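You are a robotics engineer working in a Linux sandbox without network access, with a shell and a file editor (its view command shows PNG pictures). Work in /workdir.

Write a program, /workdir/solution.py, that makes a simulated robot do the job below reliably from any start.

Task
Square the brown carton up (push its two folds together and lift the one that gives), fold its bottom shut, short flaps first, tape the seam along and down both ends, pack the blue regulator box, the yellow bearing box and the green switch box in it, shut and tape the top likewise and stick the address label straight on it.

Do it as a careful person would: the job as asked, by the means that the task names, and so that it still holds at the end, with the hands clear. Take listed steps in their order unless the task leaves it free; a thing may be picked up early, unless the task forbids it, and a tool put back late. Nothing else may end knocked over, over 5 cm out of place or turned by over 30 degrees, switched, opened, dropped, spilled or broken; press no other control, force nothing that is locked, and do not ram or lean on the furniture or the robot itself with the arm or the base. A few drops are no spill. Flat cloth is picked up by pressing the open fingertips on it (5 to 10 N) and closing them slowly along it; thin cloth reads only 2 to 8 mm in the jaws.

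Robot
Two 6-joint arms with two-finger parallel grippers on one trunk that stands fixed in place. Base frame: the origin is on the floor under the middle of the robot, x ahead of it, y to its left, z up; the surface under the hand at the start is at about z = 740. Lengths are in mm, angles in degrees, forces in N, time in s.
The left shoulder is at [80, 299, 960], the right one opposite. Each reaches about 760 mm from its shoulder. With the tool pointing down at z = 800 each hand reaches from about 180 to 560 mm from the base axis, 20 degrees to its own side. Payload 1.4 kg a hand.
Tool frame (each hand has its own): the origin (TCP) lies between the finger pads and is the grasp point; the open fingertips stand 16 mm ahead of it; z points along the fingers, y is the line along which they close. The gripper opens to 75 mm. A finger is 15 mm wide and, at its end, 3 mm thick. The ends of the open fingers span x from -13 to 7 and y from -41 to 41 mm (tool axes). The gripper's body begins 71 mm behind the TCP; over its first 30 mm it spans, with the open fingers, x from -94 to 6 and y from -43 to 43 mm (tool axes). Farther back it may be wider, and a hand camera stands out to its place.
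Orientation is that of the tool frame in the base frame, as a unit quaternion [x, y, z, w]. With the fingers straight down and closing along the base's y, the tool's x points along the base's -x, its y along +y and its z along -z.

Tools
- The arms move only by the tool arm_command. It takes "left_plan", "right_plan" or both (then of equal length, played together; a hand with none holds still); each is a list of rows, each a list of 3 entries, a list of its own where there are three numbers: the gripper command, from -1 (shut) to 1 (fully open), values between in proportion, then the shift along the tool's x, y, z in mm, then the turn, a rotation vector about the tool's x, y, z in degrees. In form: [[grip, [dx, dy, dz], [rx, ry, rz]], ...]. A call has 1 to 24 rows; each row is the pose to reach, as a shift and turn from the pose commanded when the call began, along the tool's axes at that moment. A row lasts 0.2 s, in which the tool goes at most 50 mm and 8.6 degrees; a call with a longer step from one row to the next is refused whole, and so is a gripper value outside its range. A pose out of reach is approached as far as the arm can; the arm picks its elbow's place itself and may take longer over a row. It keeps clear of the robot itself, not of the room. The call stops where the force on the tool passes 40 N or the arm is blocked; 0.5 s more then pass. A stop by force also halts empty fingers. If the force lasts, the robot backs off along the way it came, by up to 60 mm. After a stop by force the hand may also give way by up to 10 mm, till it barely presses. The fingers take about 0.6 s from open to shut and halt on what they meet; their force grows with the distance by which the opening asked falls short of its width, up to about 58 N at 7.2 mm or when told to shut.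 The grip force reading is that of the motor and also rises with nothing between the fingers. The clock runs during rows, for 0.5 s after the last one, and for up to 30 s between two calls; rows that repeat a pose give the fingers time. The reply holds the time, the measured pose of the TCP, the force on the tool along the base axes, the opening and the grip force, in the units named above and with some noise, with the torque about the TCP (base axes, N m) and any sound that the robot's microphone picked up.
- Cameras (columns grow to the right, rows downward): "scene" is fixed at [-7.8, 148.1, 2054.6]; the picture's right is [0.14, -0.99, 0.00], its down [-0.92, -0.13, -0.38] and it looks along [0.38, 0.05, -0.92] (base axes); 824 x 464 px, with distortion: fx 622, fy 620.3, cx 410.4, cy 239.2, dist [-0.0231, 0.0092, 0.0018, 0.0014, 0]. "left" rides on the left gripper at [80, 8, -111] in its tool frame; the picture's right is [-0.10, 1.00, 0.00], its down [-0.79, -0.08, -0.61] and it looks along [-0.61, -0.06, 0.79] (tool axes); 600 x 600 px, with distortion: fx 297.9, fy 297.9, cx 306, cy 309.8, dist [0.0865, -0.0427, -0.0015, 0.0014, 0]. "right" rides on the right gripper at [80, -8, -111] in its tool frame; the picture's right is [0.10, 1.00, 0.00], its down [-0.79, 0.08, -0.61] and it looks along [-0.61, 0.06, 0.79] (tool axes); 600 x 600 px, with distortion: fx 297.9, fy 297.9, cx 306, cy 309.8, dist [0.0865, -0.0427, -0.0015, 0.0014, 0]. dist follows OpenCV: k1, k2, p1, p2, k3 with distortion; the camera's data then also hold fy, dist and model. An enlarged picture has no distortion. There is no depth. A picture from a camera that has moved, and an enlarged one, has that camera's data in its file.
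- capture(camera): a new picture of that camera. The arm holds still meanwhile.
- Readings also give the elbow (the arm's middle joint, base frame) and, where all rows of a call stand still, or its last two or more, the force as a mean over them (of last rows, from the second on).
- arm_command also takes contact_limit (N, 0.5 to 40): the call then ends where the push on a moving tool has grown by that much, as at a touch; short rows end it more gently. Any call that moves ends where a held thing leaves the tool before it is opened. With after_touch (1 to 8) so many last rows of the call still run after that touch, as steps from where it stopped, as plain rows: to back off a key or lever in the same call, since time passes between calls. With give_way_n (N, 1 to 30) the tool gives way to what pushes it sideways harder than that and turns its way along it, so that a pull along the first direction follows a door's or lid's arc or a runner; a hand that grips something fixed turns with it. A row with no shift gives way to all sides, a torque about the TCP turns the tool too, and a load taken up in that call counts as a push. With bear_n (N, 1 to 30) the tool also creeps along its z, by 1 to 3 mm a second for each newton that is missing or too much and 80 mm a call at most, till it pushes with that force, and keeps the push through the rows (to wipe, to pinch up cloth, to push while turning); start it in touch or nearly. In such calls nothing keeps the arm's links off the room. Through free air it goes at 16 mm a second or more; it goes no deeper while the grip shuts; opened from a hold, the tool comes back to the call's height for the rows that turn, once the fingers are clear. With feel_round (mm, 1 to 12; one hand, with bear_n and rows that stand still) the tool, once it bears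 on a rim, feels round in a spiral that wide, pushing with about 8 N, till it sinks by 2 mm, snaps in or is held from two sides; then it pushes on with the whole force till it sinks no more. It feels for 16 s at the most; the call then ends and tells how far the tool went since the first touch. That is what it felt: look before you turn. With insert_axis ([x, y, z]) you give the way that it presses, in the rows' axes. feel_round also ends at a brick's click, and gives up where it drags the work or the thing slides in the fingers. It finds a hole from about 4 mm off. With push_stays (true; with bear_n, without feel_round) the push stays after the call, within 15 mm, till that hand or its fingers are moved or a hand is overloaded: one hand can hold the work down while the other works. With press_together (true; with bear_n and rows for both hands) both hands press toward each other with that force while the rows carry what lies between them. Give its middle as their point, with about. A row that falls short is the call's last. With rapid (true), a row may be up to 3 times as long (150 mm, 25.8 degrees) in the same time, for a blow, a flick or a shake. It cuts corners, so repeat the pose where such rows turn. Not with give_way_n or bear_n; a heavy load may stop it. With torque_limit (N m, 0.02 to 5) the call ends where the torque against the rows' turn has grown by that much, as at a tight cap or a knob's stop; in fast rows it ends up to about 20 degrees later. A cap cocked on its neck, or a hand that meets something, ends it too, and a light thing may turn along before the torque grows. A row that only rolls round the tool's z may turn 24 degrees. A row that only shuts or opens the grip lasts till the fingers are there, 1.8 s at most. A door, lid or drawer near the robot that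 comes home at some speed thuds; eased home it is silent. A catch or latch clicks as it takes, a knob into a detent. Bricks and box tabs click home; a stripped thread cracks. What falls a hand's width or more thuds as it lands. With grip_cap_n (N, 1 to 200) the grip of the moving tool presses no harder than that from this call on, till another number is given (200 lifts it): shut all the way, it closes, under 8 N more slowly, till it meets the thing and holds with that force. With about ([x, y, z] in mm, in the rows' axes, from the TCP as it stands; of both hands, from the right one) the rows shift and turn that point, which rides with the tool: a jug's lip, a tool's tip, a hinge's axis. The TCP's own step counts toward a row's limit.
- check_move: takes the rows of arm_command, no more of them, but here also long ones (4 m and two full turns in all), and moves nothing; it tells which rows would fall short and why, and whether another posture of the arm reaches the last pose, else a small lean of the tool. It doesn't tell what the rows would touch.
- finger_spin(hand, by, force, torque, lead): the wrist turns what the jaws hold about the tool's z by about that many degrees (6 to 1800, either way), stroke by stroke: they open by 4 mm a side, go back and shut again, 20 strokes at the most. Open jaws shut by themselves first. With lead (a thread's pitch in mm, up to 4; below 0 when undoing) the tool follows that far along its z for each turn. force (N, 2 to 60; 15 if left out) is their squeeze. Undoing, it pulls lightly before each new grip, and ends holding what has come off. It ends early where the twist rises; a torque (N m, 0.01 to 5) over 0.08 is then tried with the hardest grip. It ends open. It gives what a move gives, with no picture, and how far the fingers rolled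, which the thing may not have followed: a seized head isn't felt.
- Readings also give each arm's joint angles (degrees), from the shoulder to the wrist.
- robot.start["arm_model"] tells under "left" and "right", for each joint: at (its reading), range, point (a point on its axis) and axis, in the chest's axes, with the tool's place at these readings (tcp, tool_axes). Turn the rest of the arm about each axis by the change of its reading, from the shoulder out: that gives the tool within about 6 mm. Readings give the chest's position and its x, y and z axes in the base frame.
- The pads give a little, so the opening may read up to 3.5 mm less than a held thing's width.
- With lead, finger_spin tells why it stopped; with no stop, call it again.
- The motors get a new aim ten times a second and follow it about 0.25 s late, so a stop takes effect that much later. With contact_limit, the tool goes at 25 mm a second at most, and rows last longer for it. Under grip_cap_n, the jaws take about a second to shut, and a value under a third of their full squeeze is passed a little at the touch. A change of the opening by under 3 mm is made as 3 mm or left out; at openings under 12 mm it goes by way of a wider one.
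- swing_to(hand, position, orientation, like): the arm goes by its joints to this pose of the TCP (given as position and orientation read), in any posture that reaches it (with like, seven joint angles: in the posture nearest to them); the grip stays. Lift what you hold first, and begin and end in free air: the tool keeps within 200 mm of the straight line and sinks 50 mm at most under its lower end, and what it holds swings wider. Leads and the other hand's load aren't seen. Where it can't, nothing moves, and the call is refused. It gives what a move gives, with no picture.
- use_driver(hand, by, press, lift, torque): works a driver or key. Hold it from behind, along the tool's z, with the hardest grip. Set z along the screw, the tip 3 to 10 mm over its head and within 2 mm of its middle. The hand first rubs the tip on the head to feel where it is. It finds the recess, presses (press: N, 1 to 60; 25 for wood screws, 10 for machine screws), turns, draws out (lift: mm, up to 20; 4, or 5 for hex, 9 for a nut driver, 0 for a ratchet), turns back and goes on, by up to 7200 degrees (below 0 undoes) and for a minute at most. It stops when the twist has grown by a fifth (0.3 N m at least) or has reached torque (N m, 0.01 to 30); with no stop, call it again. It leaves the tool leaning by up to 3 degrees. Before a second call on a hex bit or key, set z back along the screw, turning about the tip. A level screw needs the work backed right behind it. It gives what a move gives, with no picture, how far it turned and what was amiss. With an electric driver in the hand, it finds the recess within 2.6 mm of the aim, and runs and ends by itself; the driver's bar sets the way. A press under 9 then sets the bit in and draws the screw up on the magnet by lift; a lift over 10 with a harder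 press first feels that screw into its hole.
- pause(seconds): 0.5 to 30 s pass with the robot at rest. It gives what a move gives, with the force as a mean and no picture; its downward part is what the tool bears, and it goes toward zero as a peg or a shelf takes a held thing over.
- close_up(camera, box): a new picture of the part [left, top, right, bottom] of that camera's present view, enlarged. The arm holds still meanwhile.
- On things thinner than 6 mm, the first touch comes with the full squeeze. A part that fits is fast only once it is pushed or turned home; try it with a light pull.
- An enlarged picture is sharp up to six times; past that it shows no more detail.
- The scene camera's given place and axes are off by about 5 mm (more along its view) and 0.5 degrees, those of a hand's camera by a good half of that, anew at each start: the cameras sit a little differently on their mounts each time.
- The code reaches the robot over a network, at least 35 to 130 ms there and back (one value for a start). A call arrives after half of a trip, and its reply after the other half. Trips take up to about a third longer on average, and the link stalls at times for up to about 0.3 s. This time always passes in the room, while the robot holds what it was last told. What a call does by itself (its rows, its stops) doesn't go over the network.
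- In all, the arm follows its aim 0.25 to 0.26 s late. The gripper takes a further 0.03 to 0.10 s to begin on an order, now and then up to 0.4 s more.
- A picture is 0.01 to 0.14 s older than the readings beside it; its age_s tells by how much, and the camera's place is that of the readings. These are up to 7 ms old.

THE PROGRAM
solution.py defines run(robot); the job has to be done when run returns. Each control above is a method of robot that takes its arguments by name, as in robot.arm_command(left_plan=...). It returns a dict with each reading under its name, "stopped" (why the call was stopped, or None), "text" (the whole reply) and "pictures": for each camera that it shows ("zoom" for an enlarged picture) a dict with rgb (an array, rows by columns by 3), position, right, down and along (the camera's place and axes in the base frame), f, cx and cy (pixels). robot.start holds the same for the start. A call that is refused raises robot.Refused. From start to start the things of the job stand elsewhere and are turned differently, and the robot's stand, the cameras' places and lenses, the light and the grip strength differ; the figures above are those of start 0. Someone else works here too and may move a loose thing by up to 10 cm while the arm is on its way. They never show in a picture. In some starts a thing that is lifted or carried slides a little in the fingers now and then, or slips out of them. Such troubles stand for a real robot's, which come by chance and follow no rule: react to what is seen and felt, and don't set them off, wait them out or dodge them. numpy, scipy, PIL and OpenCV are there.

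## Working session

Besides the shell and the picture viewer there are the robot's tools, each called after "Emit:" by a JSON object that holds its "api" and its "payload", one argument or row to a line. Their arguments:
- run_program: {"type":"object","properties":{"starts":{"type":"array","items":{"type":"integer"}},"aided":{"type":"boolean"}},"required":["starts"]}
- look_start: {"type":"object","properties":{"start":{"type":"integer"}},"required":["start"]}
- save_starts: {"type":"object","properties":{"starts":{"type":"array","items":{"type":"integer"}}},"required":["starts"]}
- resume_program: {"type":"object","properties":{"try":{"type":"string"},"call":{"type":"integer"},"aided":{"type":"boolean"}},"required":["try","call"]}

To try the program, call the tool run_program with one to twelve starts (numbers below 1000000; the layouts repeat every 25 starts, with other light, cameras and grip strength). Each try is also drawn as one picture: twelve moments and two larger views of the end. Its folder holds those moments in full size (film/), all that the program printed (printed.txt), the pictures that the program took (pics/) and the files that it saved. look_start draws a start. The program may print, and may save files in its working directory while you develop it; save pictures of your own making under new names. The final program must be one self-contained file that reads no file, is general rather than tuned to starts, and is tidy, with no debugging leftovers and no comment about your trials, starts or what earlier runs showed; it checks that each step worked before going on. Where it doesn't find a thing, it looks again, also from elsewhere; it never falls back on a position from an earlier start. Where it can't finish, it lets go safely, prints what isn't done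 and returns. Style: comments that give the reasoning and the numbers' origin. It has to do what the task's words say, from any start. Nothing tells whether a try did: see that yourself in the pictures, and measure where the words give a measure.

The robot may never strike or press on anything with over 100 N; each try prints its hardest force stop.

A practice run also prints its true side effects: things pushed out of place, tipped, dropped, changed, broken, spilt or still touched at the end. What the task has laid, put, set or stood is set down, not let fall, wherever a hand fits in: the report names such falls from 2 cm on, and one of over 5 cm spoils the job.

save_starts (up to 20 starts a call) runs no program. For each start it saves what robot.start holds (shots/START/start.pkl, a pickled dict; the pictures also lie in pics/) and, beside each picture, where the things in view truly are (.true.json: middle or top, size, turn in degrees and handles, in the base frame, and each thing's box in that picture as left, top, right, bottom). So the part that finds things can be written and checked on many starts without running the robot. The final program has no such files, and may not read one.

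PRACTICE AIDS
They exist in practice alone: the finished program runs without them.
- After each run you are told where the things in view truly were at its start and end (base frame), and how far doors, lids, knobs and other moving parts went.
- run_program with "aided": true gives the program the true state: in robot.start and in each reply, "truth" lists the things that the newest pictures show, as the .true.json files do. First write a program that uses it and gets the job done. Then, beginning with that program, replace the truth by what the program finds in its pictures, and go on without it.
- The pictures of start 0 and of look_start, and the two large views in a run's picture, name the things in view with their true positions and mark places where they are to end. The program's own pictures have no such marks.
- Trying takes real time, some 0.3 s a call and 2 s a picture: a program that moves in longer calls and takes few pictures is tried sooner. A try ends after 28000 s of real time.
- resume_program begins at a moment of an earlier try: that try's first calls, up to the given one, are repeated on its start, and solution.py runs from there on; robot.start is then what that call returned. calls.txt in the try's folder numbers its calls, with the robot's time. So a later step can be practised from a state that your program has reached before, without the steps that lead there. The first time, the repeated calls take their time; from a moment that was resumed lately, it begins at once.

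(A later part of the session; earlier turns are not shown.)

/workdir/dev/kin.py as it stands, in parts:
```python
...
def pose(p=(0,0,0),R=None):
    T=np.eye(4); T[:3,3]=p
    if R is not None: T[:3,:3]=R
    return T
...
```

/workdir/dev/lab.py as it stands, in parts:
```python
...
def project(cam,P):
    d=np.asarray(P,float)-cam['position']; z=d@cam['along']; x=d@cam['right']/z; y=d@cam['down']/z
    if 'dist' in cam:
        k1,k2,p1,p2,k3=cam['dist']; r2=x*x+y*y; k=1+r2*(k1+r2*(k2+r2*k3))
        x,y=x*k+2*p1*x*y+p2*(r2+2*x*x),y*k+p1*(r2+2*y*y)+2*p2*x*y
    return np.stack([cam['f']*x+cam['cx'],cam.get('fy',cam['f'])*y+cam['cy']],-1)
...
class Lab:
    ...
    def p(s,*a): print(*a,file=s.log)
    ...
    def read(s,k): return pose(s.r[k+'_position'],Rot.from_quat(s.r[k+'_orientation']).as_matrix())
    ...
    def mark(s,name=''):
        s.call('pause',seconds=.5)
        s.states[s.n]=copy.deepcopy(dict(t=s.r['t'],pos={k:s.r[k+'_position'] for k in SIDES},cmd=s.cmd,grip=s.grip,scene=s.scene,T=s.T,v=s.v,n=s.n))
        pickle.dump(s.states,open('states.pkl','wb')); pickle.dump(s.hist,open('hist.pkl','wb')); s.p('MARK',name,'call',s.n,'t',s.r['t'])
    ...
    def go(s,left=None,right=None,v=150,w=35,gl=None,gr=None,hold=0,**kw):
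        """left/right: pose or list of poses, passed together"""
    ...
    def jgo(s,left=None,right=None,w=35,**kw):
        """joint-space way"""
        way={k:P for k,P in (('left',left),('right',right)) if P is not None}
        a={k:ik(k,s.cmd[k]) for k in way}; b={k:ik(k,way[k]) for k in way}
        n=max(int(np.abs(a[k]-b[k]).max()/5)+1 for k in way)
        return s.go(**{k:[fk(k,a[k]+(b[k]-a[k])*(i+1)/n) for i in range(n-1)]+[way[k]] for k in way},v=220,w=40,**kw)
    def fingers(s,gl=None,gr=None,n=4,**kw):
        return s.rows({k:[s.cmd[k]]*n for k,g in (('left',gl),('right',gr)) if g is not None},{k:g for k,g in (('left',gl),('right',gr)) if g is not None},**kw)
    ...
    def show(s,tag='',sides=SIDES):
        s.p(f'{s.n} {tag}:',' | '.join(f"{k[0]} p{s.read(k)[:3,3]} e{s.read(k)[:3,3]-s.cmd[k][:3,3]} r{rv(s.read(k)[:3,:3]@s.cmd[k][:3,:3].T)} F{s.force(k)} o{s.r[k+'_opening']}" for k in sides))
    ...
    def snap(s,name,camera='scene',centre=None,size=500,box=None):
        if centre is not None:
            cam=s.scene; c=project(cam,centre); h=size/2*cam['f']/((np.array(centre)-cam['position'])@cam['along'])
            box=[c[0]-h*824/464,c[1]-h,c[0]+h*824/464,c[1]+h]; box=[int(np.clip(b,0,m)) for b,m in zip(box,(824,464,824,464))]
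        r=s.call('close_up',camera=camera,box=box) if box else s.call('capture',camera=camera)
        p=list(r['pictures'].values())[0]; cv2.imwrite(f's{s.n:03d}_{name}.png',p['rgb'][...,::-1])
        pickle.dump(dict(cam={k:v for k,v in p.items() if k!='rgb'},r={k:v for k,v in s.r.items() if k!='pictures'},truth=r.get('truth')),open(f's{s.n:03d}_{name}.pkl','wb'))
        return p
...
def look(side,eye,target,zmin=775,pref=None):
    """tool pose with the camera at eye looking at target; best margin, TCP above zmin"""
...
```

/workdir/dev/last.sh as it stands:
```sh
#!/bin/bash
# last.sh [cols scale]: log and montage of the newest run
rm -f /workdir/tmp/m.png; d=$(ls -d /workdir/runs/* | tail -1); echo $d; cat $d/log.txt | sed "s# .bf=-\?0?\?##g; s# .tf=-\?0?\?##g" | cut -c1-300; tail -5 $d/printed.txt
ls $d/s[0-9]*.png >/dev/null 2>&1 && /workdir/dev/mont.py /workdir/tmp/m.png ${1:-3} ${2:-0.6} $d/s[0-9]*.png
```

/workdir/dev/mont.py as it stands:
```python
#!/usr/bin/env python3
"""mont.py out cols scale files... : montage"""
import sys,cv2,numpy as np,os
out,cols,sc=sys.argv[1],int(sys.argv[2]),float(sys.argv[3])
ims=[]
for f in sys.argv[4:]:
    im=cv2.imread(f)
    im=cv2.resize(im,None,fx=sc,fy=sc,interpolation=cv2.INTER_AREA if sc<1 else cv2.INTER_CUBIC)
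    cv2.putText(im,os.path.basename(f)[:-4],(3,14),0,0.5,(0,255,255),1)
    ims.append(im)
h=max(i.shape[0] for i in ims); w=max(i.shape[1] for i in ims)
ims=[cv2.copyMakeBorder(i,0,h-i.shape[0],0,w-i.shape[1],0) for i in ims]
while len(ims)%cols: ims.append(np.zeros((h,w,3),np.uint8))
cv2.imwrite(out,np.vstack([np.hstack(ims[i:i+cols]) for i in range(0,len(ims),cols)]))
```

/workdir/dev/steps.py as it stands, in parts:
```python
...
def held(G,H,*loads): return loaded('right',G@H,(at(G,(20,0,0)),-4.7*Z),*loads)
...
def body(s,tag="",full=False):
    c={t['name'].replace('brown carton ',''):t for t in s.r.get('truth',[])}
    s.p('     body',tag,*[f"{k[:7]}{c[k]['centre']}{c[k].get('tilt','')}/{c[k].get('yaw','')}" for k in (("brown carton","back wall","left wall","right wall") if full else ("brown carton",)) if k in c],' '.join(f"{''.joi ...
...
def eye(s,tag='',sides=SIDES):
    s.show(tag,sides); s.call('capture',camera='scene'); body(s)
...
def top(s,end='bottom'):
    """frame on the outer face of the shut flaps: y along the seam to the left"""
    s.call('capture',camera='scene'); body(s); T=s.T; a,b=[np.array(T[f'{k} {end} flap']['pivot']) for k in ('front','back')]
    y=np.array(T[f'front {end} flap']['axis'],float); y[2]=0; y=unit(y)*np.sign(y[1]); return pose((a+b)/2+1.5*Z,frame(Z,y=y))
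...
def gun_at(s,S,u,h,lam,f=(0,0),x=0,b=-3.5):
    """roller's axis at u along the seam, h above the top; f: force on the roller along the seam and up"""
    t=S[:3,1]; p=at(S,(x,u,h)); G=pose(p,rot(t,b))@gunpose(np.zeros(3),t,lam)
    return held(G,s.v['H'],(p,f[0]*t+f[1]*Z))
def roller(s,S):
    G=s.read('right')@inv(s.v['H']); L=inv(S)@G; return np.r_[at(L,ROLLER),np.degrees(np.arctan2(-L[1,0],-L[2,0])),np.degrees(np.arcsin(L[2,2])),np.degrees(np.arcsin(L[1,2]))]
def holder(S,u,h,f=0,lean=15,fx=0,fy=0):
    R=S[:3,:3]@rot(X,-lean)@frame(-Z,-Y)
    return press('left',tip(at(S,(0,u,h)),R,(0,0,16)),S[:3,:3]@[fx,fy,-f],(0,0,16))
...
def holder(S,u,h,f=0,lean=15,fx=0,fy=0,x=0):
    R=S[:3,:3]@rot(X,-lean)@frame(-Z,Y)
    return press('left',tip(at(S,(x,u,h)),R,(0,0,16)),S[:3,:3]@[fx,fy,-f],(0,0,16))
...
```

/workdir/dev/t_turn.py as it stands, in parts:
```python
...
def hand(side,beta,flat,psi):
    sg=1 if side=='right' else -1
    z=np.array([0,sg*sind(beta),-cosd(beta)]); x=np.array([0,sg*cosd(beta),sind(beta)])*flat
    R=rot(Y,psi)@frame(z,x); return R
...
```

View /workdir/tmp/m.png

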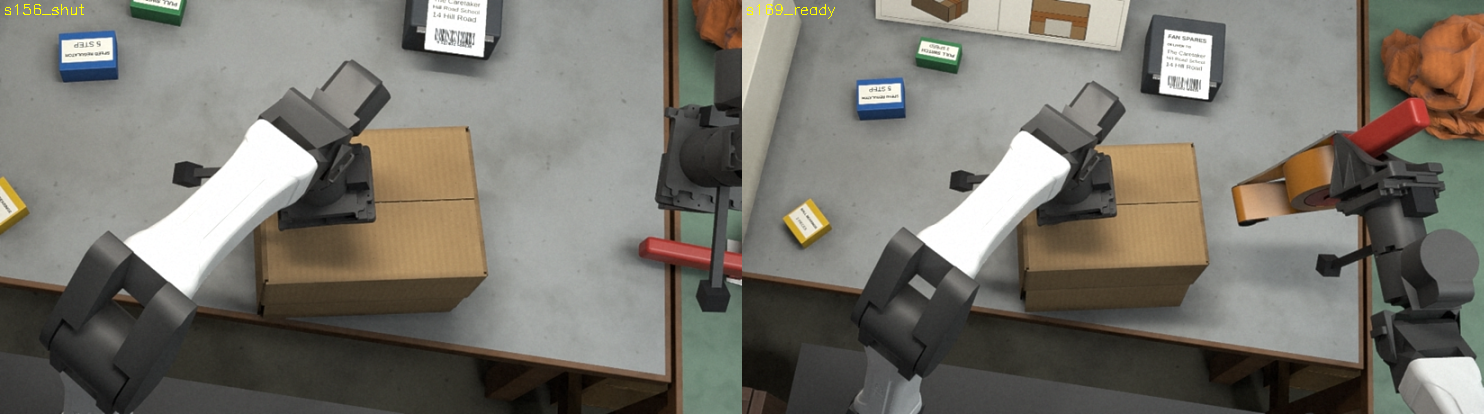

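```bash
cd /workdir; cat > solution.py <<'EOF'
import sys; sys.path.insert(0,'/workdir/dev')
from steps import *
def run(robot):
    s=Lab(robot); S=top(s)
    def step(tag,L,v=40,pic=False):
        s.go(right=[gun_at(s,S,*a) for a in L],v=v); s.show(tag,['right']); s.p('      roller',roller(s,S))
        if pic: s.snap(tag,centre=at(S,(0,-80,-20)),size=330); body(s)
        s.p('      ',[t for t in s.r.get('truth',[]) if 'tape' in t['name'] and 'gun' not in t['name']])
    step('near',[(-160,-55,-15)])
    step('touch',[(-135,-55,-15),(-133,-55,-15,(-4,0))],30,True)
    step('up',[(-133,-30,-15,(-4,-2)),(-133,-5,-15,(-4,-2))],30,True)
    step('over',[(-131,6,-10,(-3,1)),(-123,11,-5,(-2,4)),(-105,11,0,(-3,6))],30,True)
    step('along',[(-60,11,0,(-3,6))],30,True)
    s.mark('half')
    step('lift',[(-60,60,-10)],30,True)
EOF
```

```text
(no output)
```

Emit:
{"api": "resume_program", "payload": {
  "try": "040_start0",
  "call": 170,
  "aided": true
}}

```text
start 0: the program ran to its end; ended at 299 s after 13 calls; force stops 0; side effects: carton back bottom is still touched; carton front bottom is still touched; tape gun is still touched; picture: runs/041_start0/film.png
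truly, at the start (base frame, mm): blue regulator box middle [582.0, 418.0, 760.0], turned 102.0 degrees; brown carton inside top [410.0, 175.0, 828.0], turned -90.0 degrees; yellow bearing box middle [358.0, 490.0, 755.0], turned -133.0 degrees; green switch box middle [677.0, 339.0, 757.0], turned 87.0 degrees; address label middle [690.0, -60.0, 815.0], turned -90.0 degrees; brown carton back bottom flap middle [361.0, 5.0, 752.0], turned to 0.0 degrees (shut 90.0, open 0.0); brown carton back wall middle [455.0, 5.0, 752.0], turned to 178.0 degrees (shut 90.0, open 0.0); brown carton left bottom flap middle [365.0, 210.0, 749.0], turned to 0.0 degrees (shut 90.0, open 0.0); brown carton front bottom flap middle [361.0, 175.0, 742.0], turned to 0.0 degrees (shut 90.0, open 0.0); brown carton left wall middle [455.0, 210.0, 749.0], turned to 2.0 degrees (shut 90.0, open 0.0); brown carton back top flap middle [549.0, 5.0, 752.0], turned to 0.0 degrees (shut 90.0, open 0.0); red tape gun middle [499.0, -246.0, 769.0], turned 10.0 degrees; brown carton left top flap middle [545.0, 210.0, 749.0], turned to 0.0 degrees (shut 90.0, open 0.0); brown carton front top flap middle [549.0, 175.0, 742.0], turned to 0.0 degrees (shut 90.0, open 0.0)
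truly, at the end (base frame, mm): brown carton middle [311.0, 28.0, 876.0], turned -79.0 degrees; blue regulator box middle [582.0, 418.0, 760.0], turned 102.0 degrees; yellow bearing box middle [358.0, 490.0, 755.0], turned -133.0 degrees; green switch box middle [677.0, 339.0, 757.0], turned 87.0 degrees; address label middle [690.0, -60.0, 815.0], turned -90.0 degrees; brown carton left bottom flap middle [382.0, 121.0, 921.0], turned to 90.3 degrees (shut 90.0, open 0.0); red tape gun middle [411.0, -90.0, 1101.0], turned 109.0 degrees; brown carton left wall middle [373.0, 163.0, 875.0], turned to 89.5 degrees (shut 90.0, open 0.0); brown carton front bottom flap middle [354.0, 36.0, 926.0], turned to 90.3 degrees (shut 90.0, open 0.0); brown carton back bottom flap middle [440.0, 51.0, 925.0], turned to 90.3 degrees (shut 90.0, open 0.0); brown carton back wall middle [482.0, 59.0, 874.0], turned to 90.5 degrees (shut 90.0, open 0.0); brown carton left top flap middle [372.0, 163.0, 785.0], turned to -0.0 degrees (shut 90.0, open 0.0); brown carton right bottom flap middle [412.0, -34.0, 921.0], turned to 90.3 degrees (shut 90.0, open 0.0); brown carton front top flap middle [304.0, 26.0, 782.0], turned to -7.8 degrees (shut 90.0, open 0.0); brown carton right wall middle [419.0, -76.0, 875.0], turned to 89.5 degrees (shut 90.0, open 0.0); label feeder middle [716.0, -60.0, 777.0], turned -90.0 degrees
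truly, parts that move: brown carton back bottom flap turns from 90 (shut) to 0 (open) degrees: 0 at the start, 0 to 90.3 on the way, 90.3 at the end; brown carton back wall turns from 90 (shut) to 0 (open) degrees: 178 at the start, 90.3 to 178 on the way, 90.5 at the end; brown carton left bottom flap turns from 90 (shut) to 0 (open) degrees: 0 at the start, 0 to 90.3 on the way, 90.3 at the end; brown carton front bottom flap turns from 90 (shut) to 0 (open) degrees: 0 at the start, 0 to 90.3 on the way, 90.3 at the end; brown carton left wall turns from 90 (shut) to 0 (open) degrees: 2 at the start, 2 to 89.8 on the way, 89.5 at the end; brown carton back top flap turns from 90 (shut) to 0 (open) degrees: 0 at the start, 0 to 17.9 on the way, 14.5 at the end; brown carton left top flap turns from 90 (shut) to 0 (open) degrees: 0 at the start, 0 to 0 on the way, -0 at the end; brown carton front top flap turns from 90 (shut) to 0 (open) degrees: 0 at the start, -11.2 to 2.2 on the way, -7.8 at the end
```

```bash
cd /workdir; dev/last.sh 3 0.7
```

```text
/workdir/runs/041_start0
resumed from /workdir/runs/040_start0/states.pkl 170
     body  brown c[311.0, 27.0, 876.0]91/-79.0 bbf=90 fbf=90 lbf=90 rbf=90 btf=15 ftf=-8 bw=90 lw=90
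172 near: r p[ 435.7 -190.4 1043. ] e[ -4.1  -0.6 -36.7] r[-2.4  7.   0.7] F[-0.8 -1.8  0. ] o21.7
      roller [   3.  -158.5  -43.8  -15.4   -5.3   -0.7]
       []
173 touch: r p[ 429.8 -165.9 1039.2] e[  2.4 -23.9 -47.6] r[-8.   7.1 -5.1] F[ 0.  -7.4 -4.9] o21.7
      roller [   1.1 -133.5  -47.7  -15.3   -5.    -0.5]
     body  brown c[311.0, 28.0, 876.0]91/-79.0 bbf=90 fbf=90 lbf=90 rbf=90 ftf=-8 bw=90 lw=90 rw=90
       []
   !! 175 heard: rip, rip
175 up: r p[ 424.  -146.9 1112.5] e[  1.8  -3.2 -48.4] r[-5.1  7.5 -1.2] F[ 0.7 -1.  -6.1] o21.7
      roller [  4.9 -99.4  33.9 -20.8  -9.5  -3.9]
     body  brown c[311.0, 28.0, 876.0]91/-79.0 bbf=90 fbf=90 lbf=90 rbf=90 btf=14 ftf=-8 bw=90 lw=90 rw=90
       []
   !! 177 heard: rip
177 over: r p[ 408.5  -80.2 1123.2] e[-3.6 -1.7 18.3] r[ 4.1 -2.6 -0.3] F[-0.8 -3.2 -1. ] o21.7
      roller [ -2.  -75.7  24.8  -4.9  -5.8  -3.2]
     body  brown c[311.0, 28.0, 876.0]91/-79.0 bbf=90 fbf=90 lbf=90 rbf=90 btf=14 ftf=-8 bw=90 lw=90 rw=90
       []
   !! 179 heard: rip, rip
179 along: r p[ 400.6  -38.2 1122.7] e[-2.5 -4.  16.1] r[ 4.  -1.9  0. ] F[-2.9 -5.   0.6] o21.7
      roller [ -2.9 -32.6  24.3  -5.   -5.5  -3.4]
     body  brown c[311.0, 28.0, 876.0]91/-79.0 bbf=90 fbf=90 lbf=90 rbf=90 btf=14 ftf=-8 bw=90 lw=90 rw=90
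       []
MARK half call 181 t 295.1
182 lift: r p[ 410.4  -75.5 1152.7] e[ -2.4   4.6 -44.8] r[-5.8  5.8  0.6] F[-0.7  1.3 -5.3] o21.7
      roller [ -3.2 -55.8  59.3 -10.1  -4.   -0.7]
     body  brown c[311.0, 28.0, 876.0]91/-79.0 bbf=90 fbf=90 lbf=90 rbf=90 ftf=-8 bw=90 lw=90 rw=90
       []
```

View /workdir/tmp/m.png

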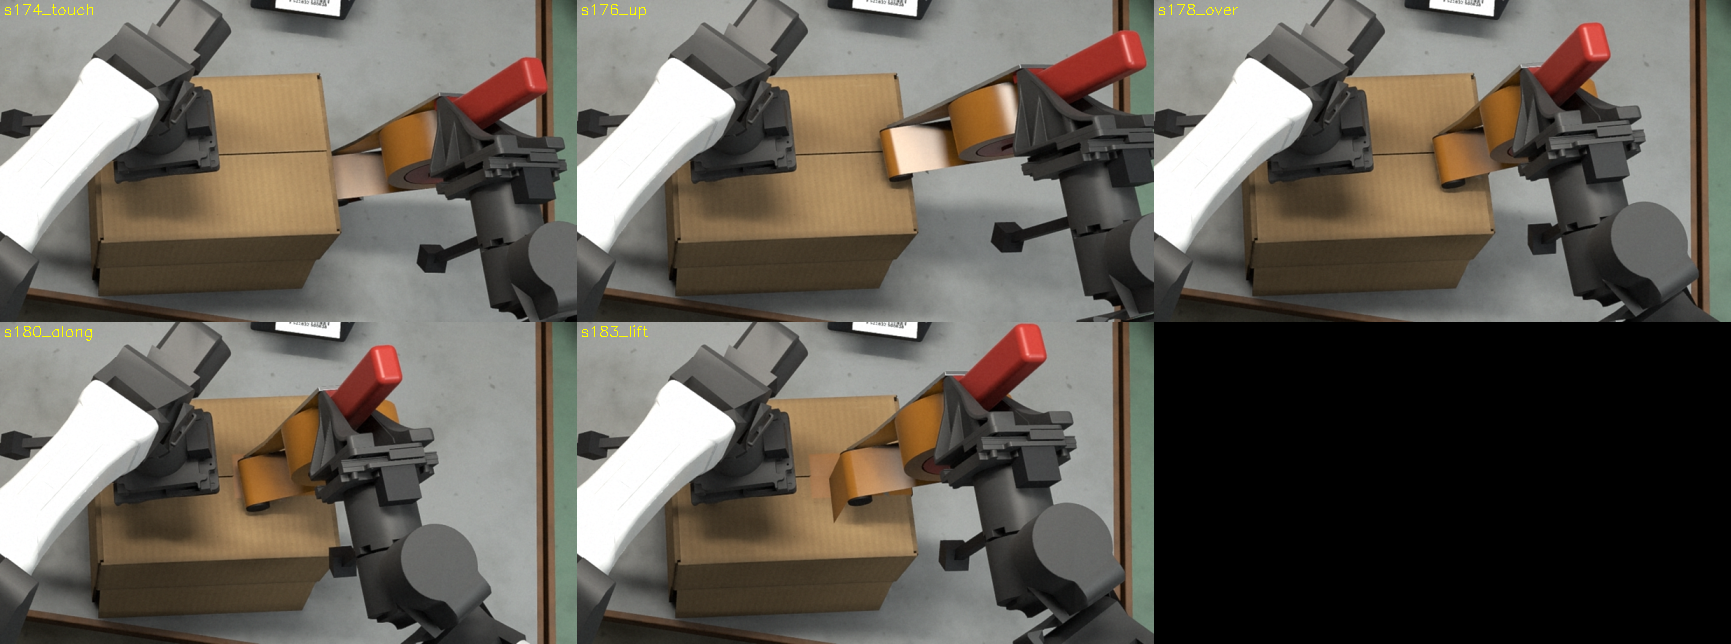

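```bash
cd /workdir
cat > solution.py <<'EOF'
import sys; sys.path.insert(0,'/workdir/dev')
from steps import *
def run(robot):
    s=Lab(robot); S=top(s); s.v['H']=pose((-13,0,0))@s.v['H']
    def step(tag,L,v=40,pic=False):
        s.go(right=[gun_at(s,S,*a) for a in L],v=v); s.show(tag,['right']); s.p('      roller',roller(s,S))
        if pic: s.snap(tag,centre=at(S,(0,40,-20)),size=360); body(s)
    step('press',[(-40,11,5,(-2,8))])
    s.go(left=[holder(S,80,0,0),holder(S,100,50,0)],v=50); eye(s,'let go',['left'])
    s.go(left=pose((420,330,1000),FWD)); s.snap('free',centre=at(S,(0,40,-20)),size=360); body(s)
    step('mid',[(20,11,20,(-2,8))],40,True)
    step('end',[(100,11,40,(-2,8))],40,True)
    s.mark('end')
    step('edge',[(124,11,48,(-2,5)),(135,4,55,(-1,2))],30,True)
    step('down',[(136,-10,55,(1,2)),(135,-55,55,(2,2))],30,True)
    s.mark('down')
    step('cut',[(135,-55,35,(2,2)),(140,-55,20,(2,2))],30,True)
    step('off',[(200,-45,20)],30,True)
EOF
```

```text
(no output)
```

Emit:
{"api": "resume_program", "payload": {
  "try": "041_start0",
  "call": 181,
  "aided": true
}}

```text
start 0: the program ran to its end; ended at 321 s after 20 calls; force stops 0; side effects: tape gun is still touched; picture: runs/042_start0/film.png
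truly, at the start (base frame, mm): blue regulator box middle [582.0, 418.0, 760.0], turned 102.0 degrees; brown carton inside top [410.0, 175.0, 828.0], turned -90.0 degrees; yellow bearing box middle [358.0, 490.0, 755.0], turned -133.0 degrees; green switch box middle [677.0, 339.0, 757.0], turned 87.0 degrees; address label middle [690.0, -60.0, 815.0], turned -90.0 degrees; brown carton back bottom flap middle [361.0, 5.0, 752.0], turned to 0.0 degrees (shut 90.0, open 0.0); brown carton back wall middle [455.0, 5.0, 752.0], turned to 178.0 degrees (shut 90.0, open 0.0); brown carton left bottom flap middle [365.0, 210.0, 749.0], turned to 0.0 degrees (shut 90.0, open 0.0); brown carton front bottom flap middle [361.0, 175.0, 742.0], turned to 0.0 degrees (shut 90.0, open 0.0); brown carton left wall middle [455.0, 210.0, 749.0], turned to 2.0 degrees (shut 90.0, open 0.0); brown carton back top flap middle [549.0, 5.0, 752.0], turned to 0.0 degrees (shut 90.0, open 0.0); red tape gun middle [499.0, -246.0, 769.0], turned 10.0 degrees; brown carton left top flap middle [545.0, 210.0, 749.0], turned to 0.0 degrees (shut 90.0, open 0.0); brown carton front top flap middle [549.0, 175.0, 742.0], turned to 0.0 degrees (shut 90.0, open 0.0)
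truly, at the end (base frame, mm): brown carton middle [299.0, 16.0, 876.0], turned -79.0 degrees; brown carton inside top [384.0, 32.0, 921.0], turned -79.0 degrees; yellow bearing box middle [358.0, 490.0, 755.0], turned -133.0 degrees; green switch box middle [677.0, 339.0, 757.0], turned 87.0 degrees; address label middle [690.0, -60.0, 815.0], turned -90.0 degrees; red tape gun middle [367.0, 215.0, 1055.0], turned -76.0 degrees; brown carton left bottom flap middle [369.0, 108.0, 923.0], turned to 90.0 degrees (shut 90.0, open 0.0); brown carton left wall middle [361.0, 151.0, 876.0], turned to 89.5 degrees (shut 90.0, open 0.0); brown carton back bottom flap middle [427.0, 39.0, 927.0], turned to 90.2 degrees (shut 90.0, open 0.0); brown carton front bottom flap middle [341.0, 24.0, 927.0], turned to 90.3 degrees (shut 90.0, open 0.0); brown carton left top flap middle [361.0, 151.0, 786.0], turned to -0.0 degrees (shut 90.0, open 0.0); brown carton back wall middle [470.0, 47.0, 876.0], turned to 90.5 degrees (shut 90.0, open 0.0); brown carton right bottom flap middle [400.0, -46.0, 923.0], turned to 90.0 degrees (shut 90.0, open 0.0); brown carton front top flap middle [299.0, 16.0, 783.0], turned to 0.4 degrees (shut 90.0, open 0.0); brown carton right wall middle [407.0, -88.0, 876.0], turned to 89.5 degrees (shut 90.0, open 0.0); boxed table fan middle [505.0, 725.0, 820.0], turned -90.0 degrees
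truly, parts that move: brown carton back bottom flap turns from 90 (shut) to 0 (open) degrees: 0 at the start, 0 to 90.3 on the way, 90.2 at the end; brown carton back wall turns from 90 (shut) to 0 (open) degrees: 178 at the start, 90.5 to 178 on the way, 90.5 at the end; brown carton left bottom flap turns from 90 (shut) to 0 (open) degrees: 0 at the start, 0 to 90.4 on the way, 90 at the end; brown carton front bottom flap turns from 90 (shut) to 0 (open) degrees: 0 at the start, 0 to 90.3 on the way, 90.3 at the end; brown carton left wall turns from 90 (shut) to 0 (open) degrees: 2 at the start, 2 to 89.5 on the way, 89.5 at the end; brown carton back top flap turns from 90 (shut) to 0 (open) degrees: 0 at the start, 0 to 0 on the way, 0 at the end; brown carton left top flap turns from 90 (shut) to 0 (open) degrees: 0 at the start, 0 to 0 on the way, -0 at the end; brown carton front top flap turns from 90 (shut) to 0 (open) degrees: 0 at the start, -7.9 to 0.6 on the way, 0.4 at the end
```

```bash
cd /workdir; dev/last.sh 3 0.7
```

```text
/workdir/runs/042_start0
resumed from /workdir/runs/041_start0/states.pkl 181
     body  brown c[311.0, 28.0, 876.0]91/-79.0 bbf=90 fbf=90 lbf=90 rbf=90 ftf=-8 bw=90 lw=90 rw=90
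183 press: r p[ 394.1   -7.1 1126.6] e[-2.4 -2.2 22.6] r[ 5.  -2.9 -0.2] F[-0.9 -2.8  1.4] o21.7
      roller [ -4.9 -25.3   9.7   2.8  -3.9  -2. ]
184 let go: l p[369.9 146.6 982.9] e[-6.8  0.9 -9.6] r[ 1.3  3.  -0.6] F[-0.5 -0.7 -1.5] o30.4
     body  brown c[301.0, 26.0, 876.0]90/-79.0 bbf=90 fbf=90 lbf=90 rbf=90 ftf=-2 bw=90 lw=90 rw=90
     body  brown c[301.0, 26.0, 876.0]90/-79.0 bbf=90 fbf=90 lbf=90 rbf=90 ftf=-2 bw=90 lw=90 rw=90
   !! 188 heard: rip, rip
188 mid: r p[ 372.2  100.9 1128. ] e[-3.5 -4.7 16.3] r[ 2.3 -1.3  0.2] F[-0.7 -5.   1.7] o21.7
      roller [-3.3 39.5 10.9 16.5 -4.2 -2.2]
     body  brown c[299.0, 25.0, 876.0]90/-79.0 bbf=90 fbf=90 lbf=90 rbf=90 ftf=-1 bw=90 lw=90 rw=90
   !! 190 heard: rip, rip
190 end: r p[ 342.9  247.8 1085.9] e[-6.   0.9 -8.5] r[-1.1 -0.1  0.7] F[-0.6 -2.1 -3.3] o21.7
      roller [ -3.4 131.4 -15.1  34.6  -3.9  -2.4]
     body  brown c[298.0, 19.0, 876.0]90/-79.0 bbf=90 fbf=90 lbf=90 rbf=90 ftf=1 bw=90 lw=90 rw=90
MARK end call 192 t 312.1
   margin right -99 [ 346.4  279.9 1089.1] None
   !! 193 right hand out of reach, approached as far as the arm can: row 2 (row 2: the arm would meet the other arm; short by 6.0 mm and 2.0 degrees) / heard: snap
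193 edge: r p[ 343.3  253.3 1072.3] e[0. 0. 0.] r[0. 0. 0.] F[ -2.4 -11.4  -5.9] o21.7
      roller [ -5.9 129.8 -25.6  36.9  -2.8  -2. ]
     body  brown c[298.0, 18.0, 876.0]90/-79.0 bbf=90 fbf=90 lbf=90 rbf=90 ftf=1 bw=90 lw=90 rw=90
   margin right -99 [ 342.2  292.4 1058.5] None
   !! 195 right hand out of reach, approached as far as the arm can: row 1 (row 1: the arm would meet the other arm; short by 6.0 mm and 2.0 degrees)
195 down: r p[ 343.4  253.3 1072.5] e[0.1 0.  0.2] r[ 0.2  0.1 -0. ] F[-0.1 -8.2 -5. ] o21.7
      roller [ -6.1 130.3 -25.6  36.7  -2.7  -2. ]
     body  brown c[298.0, 18.0, 876.0]90/-79.0 bbf=90 fbf=90 lbf=90 rbf=90 ftf=1 bw=90 lw=90 rw=90
MARK down call 197 t 315.3
198 cut: r p[ 355.   207.6 1089.5] e[-7.4  6.6 20.2] r[ 2.1 -1.3  0.9] F[-0.5  8.   1. ] o21.7
      roller [  1.2 131.8 -25.1  21.4  -5.    1.3]
     body  brown c[299.0, 16.0, 876.0]90/-79.0 bbf=90 fbf=90 lbf=90 rbf=90 bw=90 lw=90 rw=90
   !! 200 right hand out of reach, approached as far as the arm can: row 11 (row 11: the arm would meet the other arm; short by 7.0 mm and 1.0 degrees)
200 off: r p[ 351.4  246.1 1091.7] e[ 0.4  0.5 -0.3] r[-1.5  0.1 -0.6] F[ -2.6 -15.2  -6.2] o21.7
      roller [  3.8 173.7 -23.6  20.3  -4.6   0.9]
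     body  brown c[299.0, 16.0, 876.0]90/-79.0 bbf=90 fbf=90 lbf=90 rbf=90 bw=90 lw=90 rw=90
```

View /workdir/tmp/m.png

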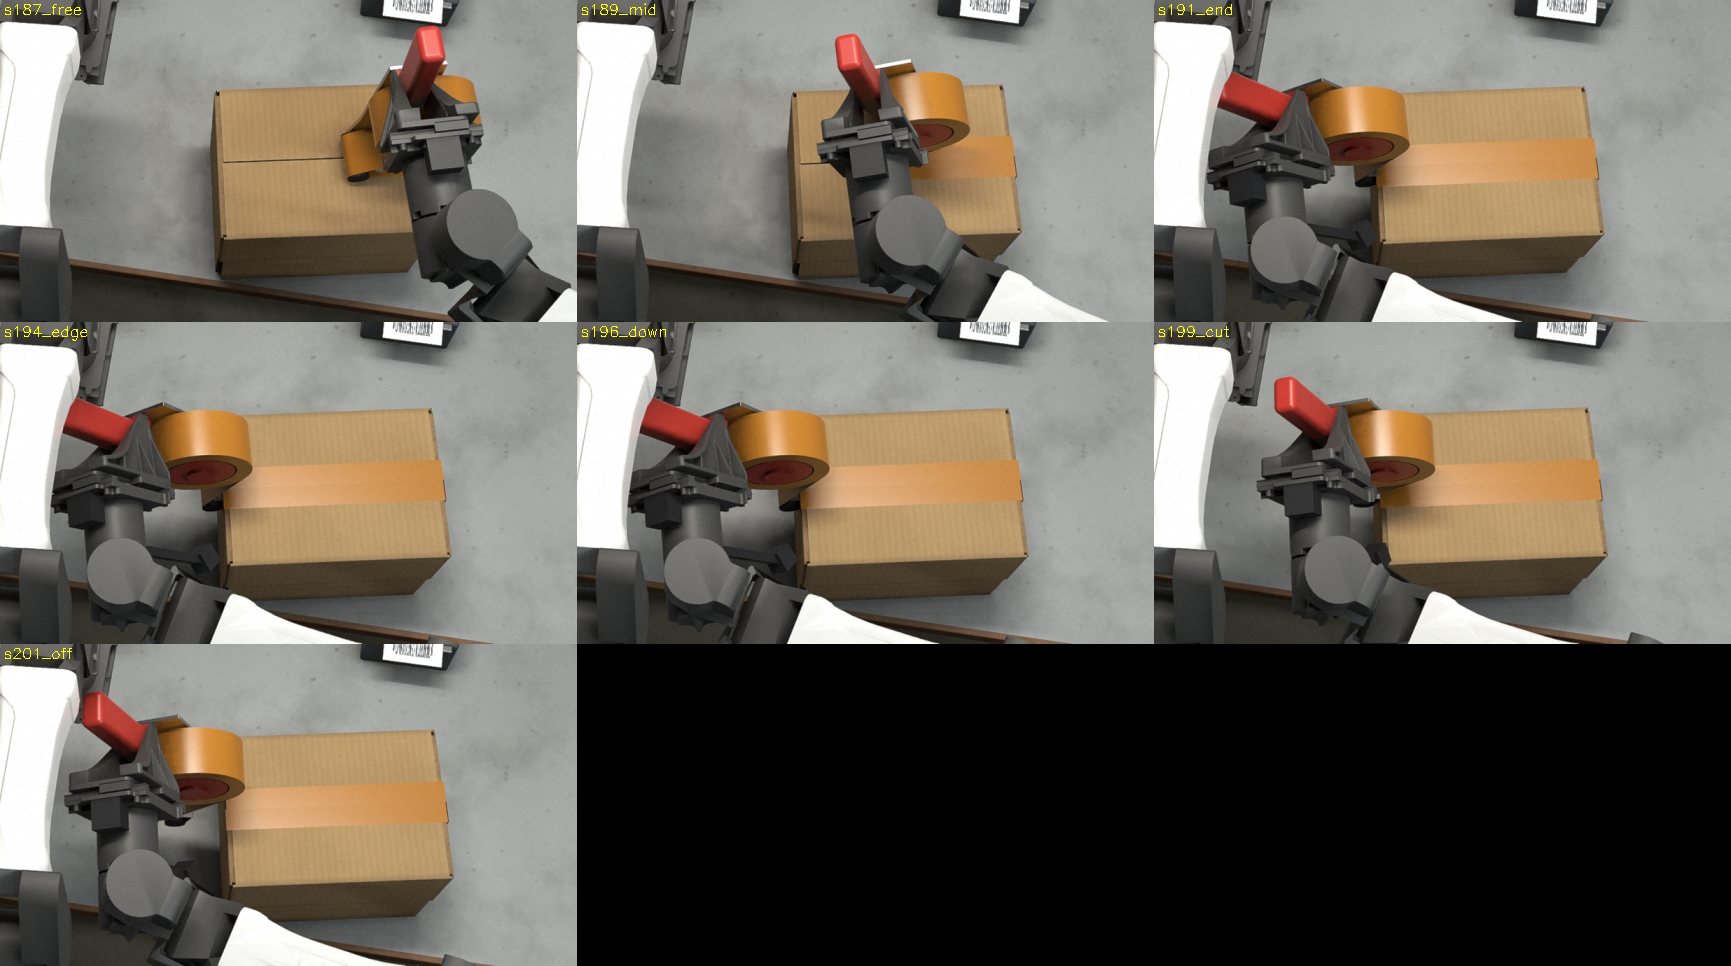

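```bash
cd /workdir
cat >> dev/steps.py <<'EOF'
def drop_gun(s,G2=None):
    G2=s.v['park'] if G2 is None else G2; H=s.v['H']
    s.jgo(right=held(pose((0,0,110))@G2,H)); s.go(right=[held(pose((0,0,25))@G2,H)]); s.go(right=[held(G2,H),G2@H],v=60); s.fingers(gr=0.2); s.go(right=pose((0,0,100))@G2@H)
def ends(s,S):
    for k,sg in (('left',1),('right',-1)):
        s.jgo(**{k:look(k,at(S,(-30,sg*290,30)),at(S,(0,sg*123,-35)))},**{'g'+k[0]:1}); c=s.snap('end_'+k,k); p=project(c,at(S,(0,sg*123,-35)))
        s.snap('zoom_'+k,k,box=[int(p[0]-110),int(p[1]-110),int(p[0]+110),int(p[1]+110)])
EOF
cat > solution.py <<'EOF'
import sys; sys.path.insert(0,'/workdir/dev')
from steps import *
def run(robot):
    s=Lab(robot); S=top(s)
    s.jgo(left=pose((300,480,1000),FWD))
    s.go(right=[gun_at(s,S,190,-25,20),gun_at(s,S,190,60,20),gun_at(s,S,-100,80,0)]); s.snap('top',centre=at(S,(0,0,-20)),size=300)
    drop_gun(s); ends(s,S); s.mark('looked')
EOF
```

```text
(no output)
```

Emit:
{"api": "resume_program", "payload": {
  "try": "042_start0",
  "call": 197,
  "aided": true
}}

```text
start 0: the program ran to its end; ended at 340 s after 17 calls; force stops 0; side effects: none; picture: runs/043_start0/film.png
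truly, at the start (base frame, mm): blue regulator box middle [582.0, 418.0, 760.0], turned 102.0 degrees; brown carton inside top [410.0, 175.0, 828.0], turned -90.0 degrees; yellow bearing box middle [358.0, 490.0, 755.0], turned -133.0 degrees; green switch box middle [677.0, 339.0, 757.0], turned 87.0 degrees; address label middle [690.0, -60.0, 815.0], turned -90.0 degrees; brown carton back bottom flap middle [361.0, 5.0, 752.0], turned to 0.0 degrees (shut 90.0, open 0.0); brown carton back wall middle [455.0, 5.0, 752.0], turned to 178.0 degrees (shut 90.0, open 0.0); brown carton left bottom flap middle [365.0, 210.0, 749.0], turned to 0.0 degrees (shut 90.0, open 0.0); brown carton front bottom flap middle [361.0, 175.0, 742.0], turned to 0.0 degrees (shut 90.0, open 0.0); brown carton left wall middle [455.0, 210.0, 749.0], turned to 2.0 degrees (shut 90.0, open 0.0); brown carton back top flap middle [549.0, 5.0, 752.0], turned to 0.0 degrees (shut 90.0, open 0.0); red tape gun middle [499.0, -246.0, 769.0], turned 10.0 degrees; brown carton left top flap middle [545.0, 210.0, 749.0], turned to 0.0 degrees (shut 90.0, open 0.0); brown carton front top flap middle [549.0, 175.0, 742.0], turned to 0.0 degrees (shut 90.0, open 0.0)
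truly, at the end (base frame, mm): brown carton middle [298.0, 18.0, 876.0], turned -79.0 degrees; blue regulator box middle [582.0, 418.0, 760.0], turned 102.0 degrees; brown carton inside top [383.0, 35.0, 921.0], turned -79.0 degrees; yellow bearing box middle [358.0, 490.0, 755.0], turned -133.0 degrees; green switch box middle [677.0, 339.0, 757.0], turned 87.0 degrees; address label middle [690.0, -60.0, 815.0], turned -90.0 degrees; brown carton left wall middle [360.0, 154.0, 876.0], turned to 89.5 degrees (shut 90.0, open 0.0); brown carton right wall middle [406.0, -86.0, 876.0], turned to 89.5 degrees (shut 90.0, open 0.0); brown carton right bottom flap middle [398.0, -43.0, 923.0], turned to 90.0 degrees (shut 90.0, open 0.0); brown carton left bottom flap middle [368.0, 111.0, 923.0], turned to 90.1 degrees (shut 90.0, open 0.0); brown carton left top flap middle [360.0, 154.0, 786.0], turned to -0.0 degrees (shut 90.0, open 0.0); brown carton right top flap middle [406.0, -86.0, 786.0], turned to -0.0 degrees (shut 90.0, open 0.0); brown carton front bottom flap middle [340.0, 26.0, 927.0], turned to 90.3 degrees (shut 90.0, open 0.0); brown carton back bottom flap middle [426.0, 42.0, 927.0], turned to 90.2 degrees (shut 90.0, open 0.0); brown carton back wall middle [469.0, 50.0, 876.0], turned to 90.5 degrees (shut 90.0, open 0.0); brown carton front top flap middle [298.0, 18.0, 783.0], turned to 0.6 degrees (shut 90.0, open 0.0)
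truly, parts that move: brown carton back bottom flap turns from 90 (shut) to 0 (open) degrees: 0 at the start, 0 to 90.3 on the way, 90.2 at the end; brown carton back wall turns from 90 (shut) to 0 (open) degrees: 178 at the start, 90.5 to 178 on the way, 90.5 at the end; brown carton left bottom flap turns from 90 (shut) to 0 (open) degrees: 0 at the start, 0 to 90.4 on the way, 90.1 at the end; brown carton front bottom flap turns from 90 (shut) to 0 (open) degrees: 0 at the start, 0 to 90.3 on the way, 90.3 at the end; brown carton left wall turns from 90 (shut) to 0 (open) degrees: 2 at the start, 2 to 89.5 on the way, 89.5 at the end; brown carton back top flap turns from 90 (shut) to 0 (open) degrees: 0 at the start, 0 to 5.6 on the way, 5.6 at the end; brown carton left top flap turns from 90 (shut) to 0 (open) degrees: 0 at the start, 0 to 0 on the way, -0 at the end; brown carton front top flap turns from 90 (shut) to 0 (open) degrees: 0 at the start, -7.8 to 0.6 on the way, 0.6 at the end
```

```bash
cd /workdir; dev/last.sh 3 0.9
```

```text
/workdir/runs/043_start0
resumed from /workdir/runs/042_start0/states.pkl 197
     body  brown c[298.0, 18.0, 876.0]90/-79.0 bbf=90 fbf=90 lbf=90 rbf=90 ftf=1 bw=90 lw=90 rw=90
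MARK looked call 214 t 340.1
```

View /workdir/tmp/m.png

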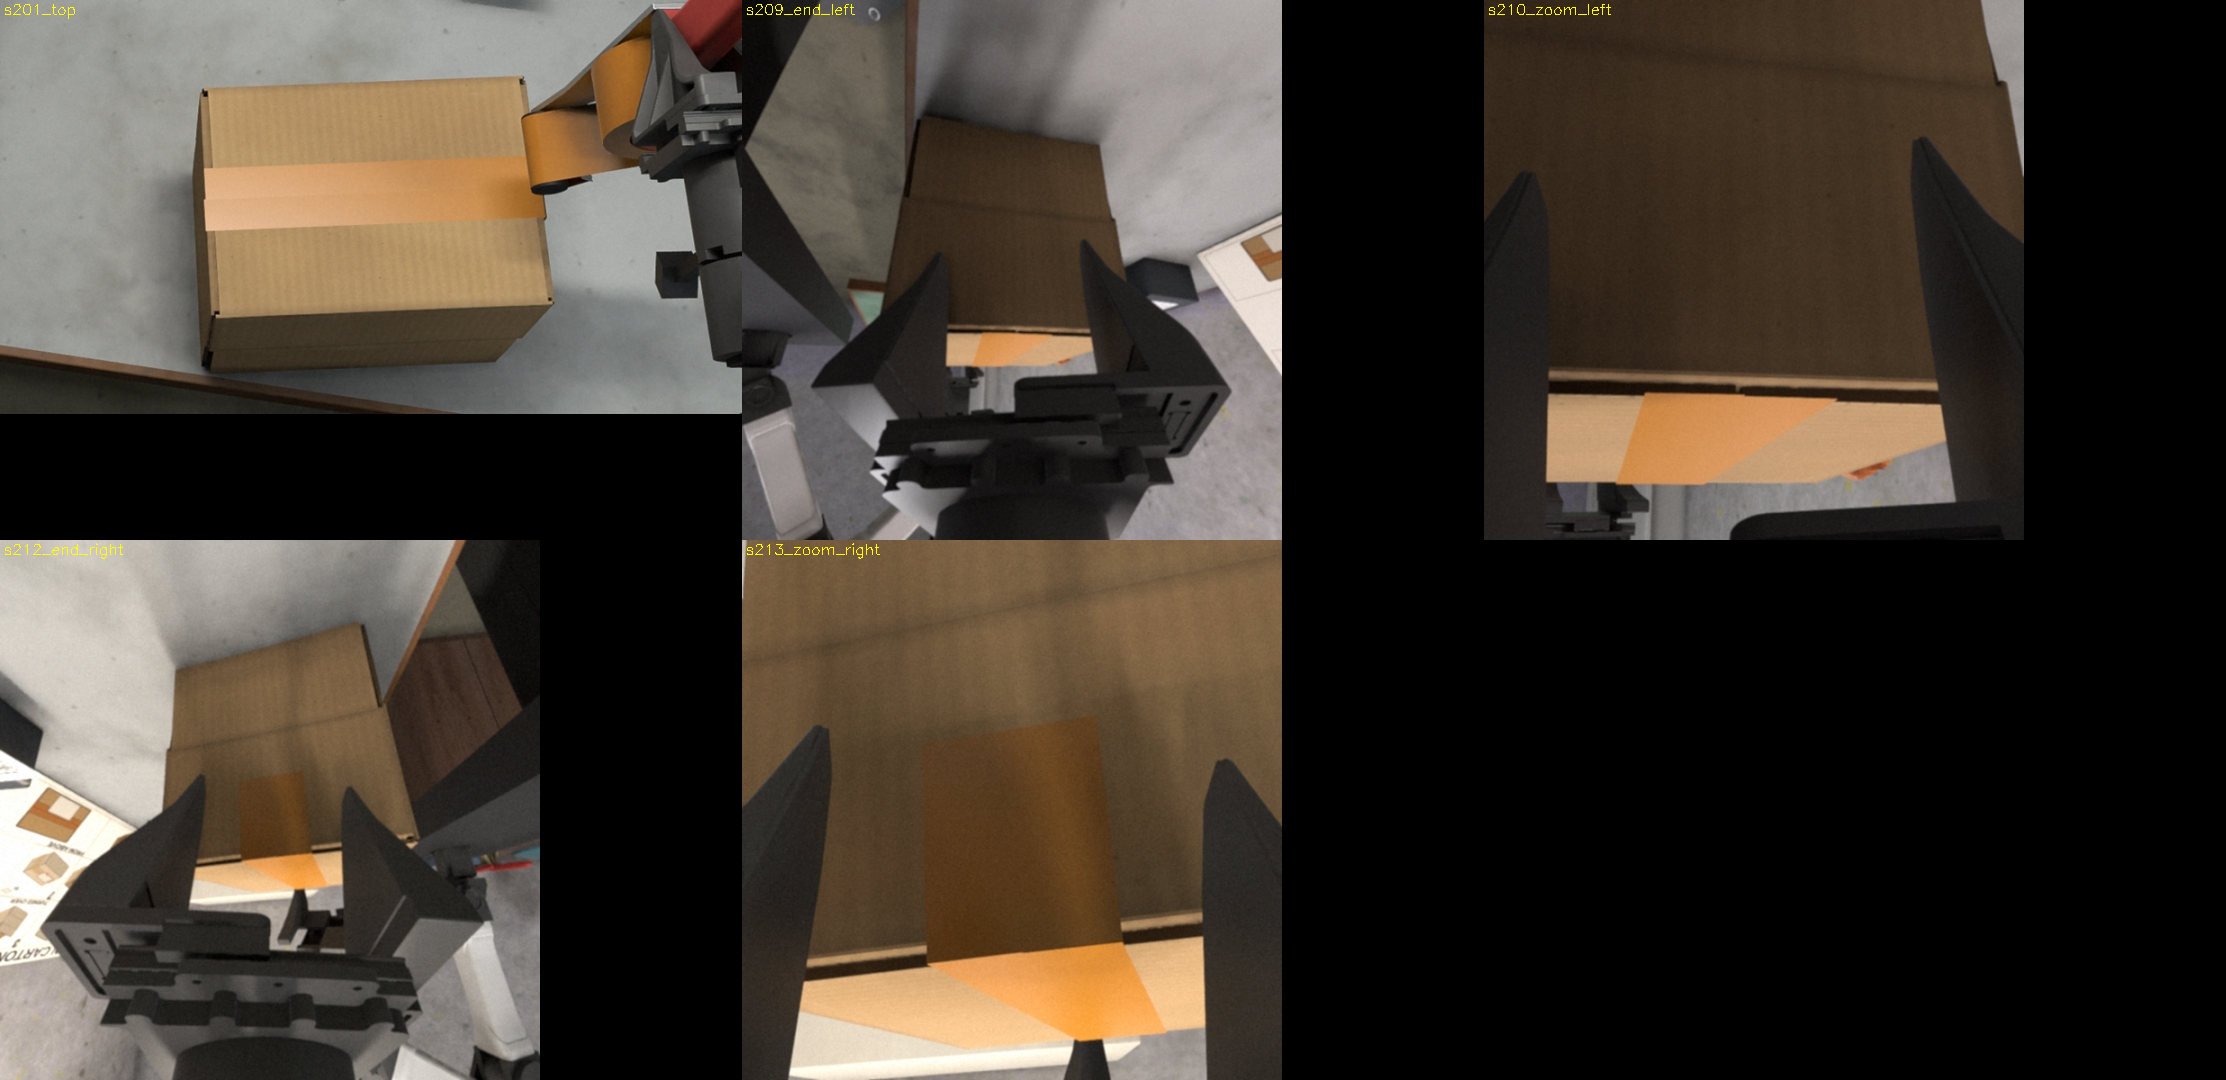

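```bash
cd /workdir; cat > solution.py <<'EOF'
import sys; sys.path.insert(0,'/workdir/dev')
from steps import *
def run(robot):
    s=Lab(robot); S=top(s); s.v['H']=pose((-13,0,0))@s.v['H']
    def step(tag,L,v=40,pic=False):
        s.go(right=[gun_at(s,S,*a) for a in L],v=v); s.show(tag,['right']); s.p('      roller',roller(s,S))
        if pic: s.snap(tag,centre=at(S,(0,40,-20)),size=360); body(s)
    step('press',[(-40,11,5,(0,6))])
    s.go(left=[holder(S,80,0,0),holder(S,100,50,0)],v=50)
    s.jgo(left=pose((250,560,1000),rot(Z,50)@FWD)); S=top(s)
    step('end',[(20,11,25,(0,5)),(90,11,48,(0,5))],50)
    s.mark('end')
    step('edge',[(120,11,52,(0,4)),(133,6,52,(1,2))],30)
    step('down',[(135,-10,52,(2,0)),(135,-35,52,(2,0))],30)
    step('down',[(135,-65,52,(2,0))],30,True)
    s.mark('down')
    for lam in (45,38,30,22): step('cut',[(135,-65,lam,(2,0))],30)
    step('off',[(190,-55,20),(190,60,20),(-100,80,0)],100,True)
    s.jgo(right=gun_at(s,S,-250,80,0)); S=top(s)
    k='left'; sg=1
    s.jgo(**{k:look(k,at(S,(-30,sg*290,30)),at(S,(0,sg*123,-35)))},gl=1); c=s.snap('end_'+k,k); p=project(c,at(S,(0,sg*123,-35)))
    s.snap('zoom_'+k,k,box=[int(p[0]-110),int(p[1]-110),int(p[0]+110),int(p[1]+110)]); s.mark('taped')
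EOF
```

```text
(no output)
```

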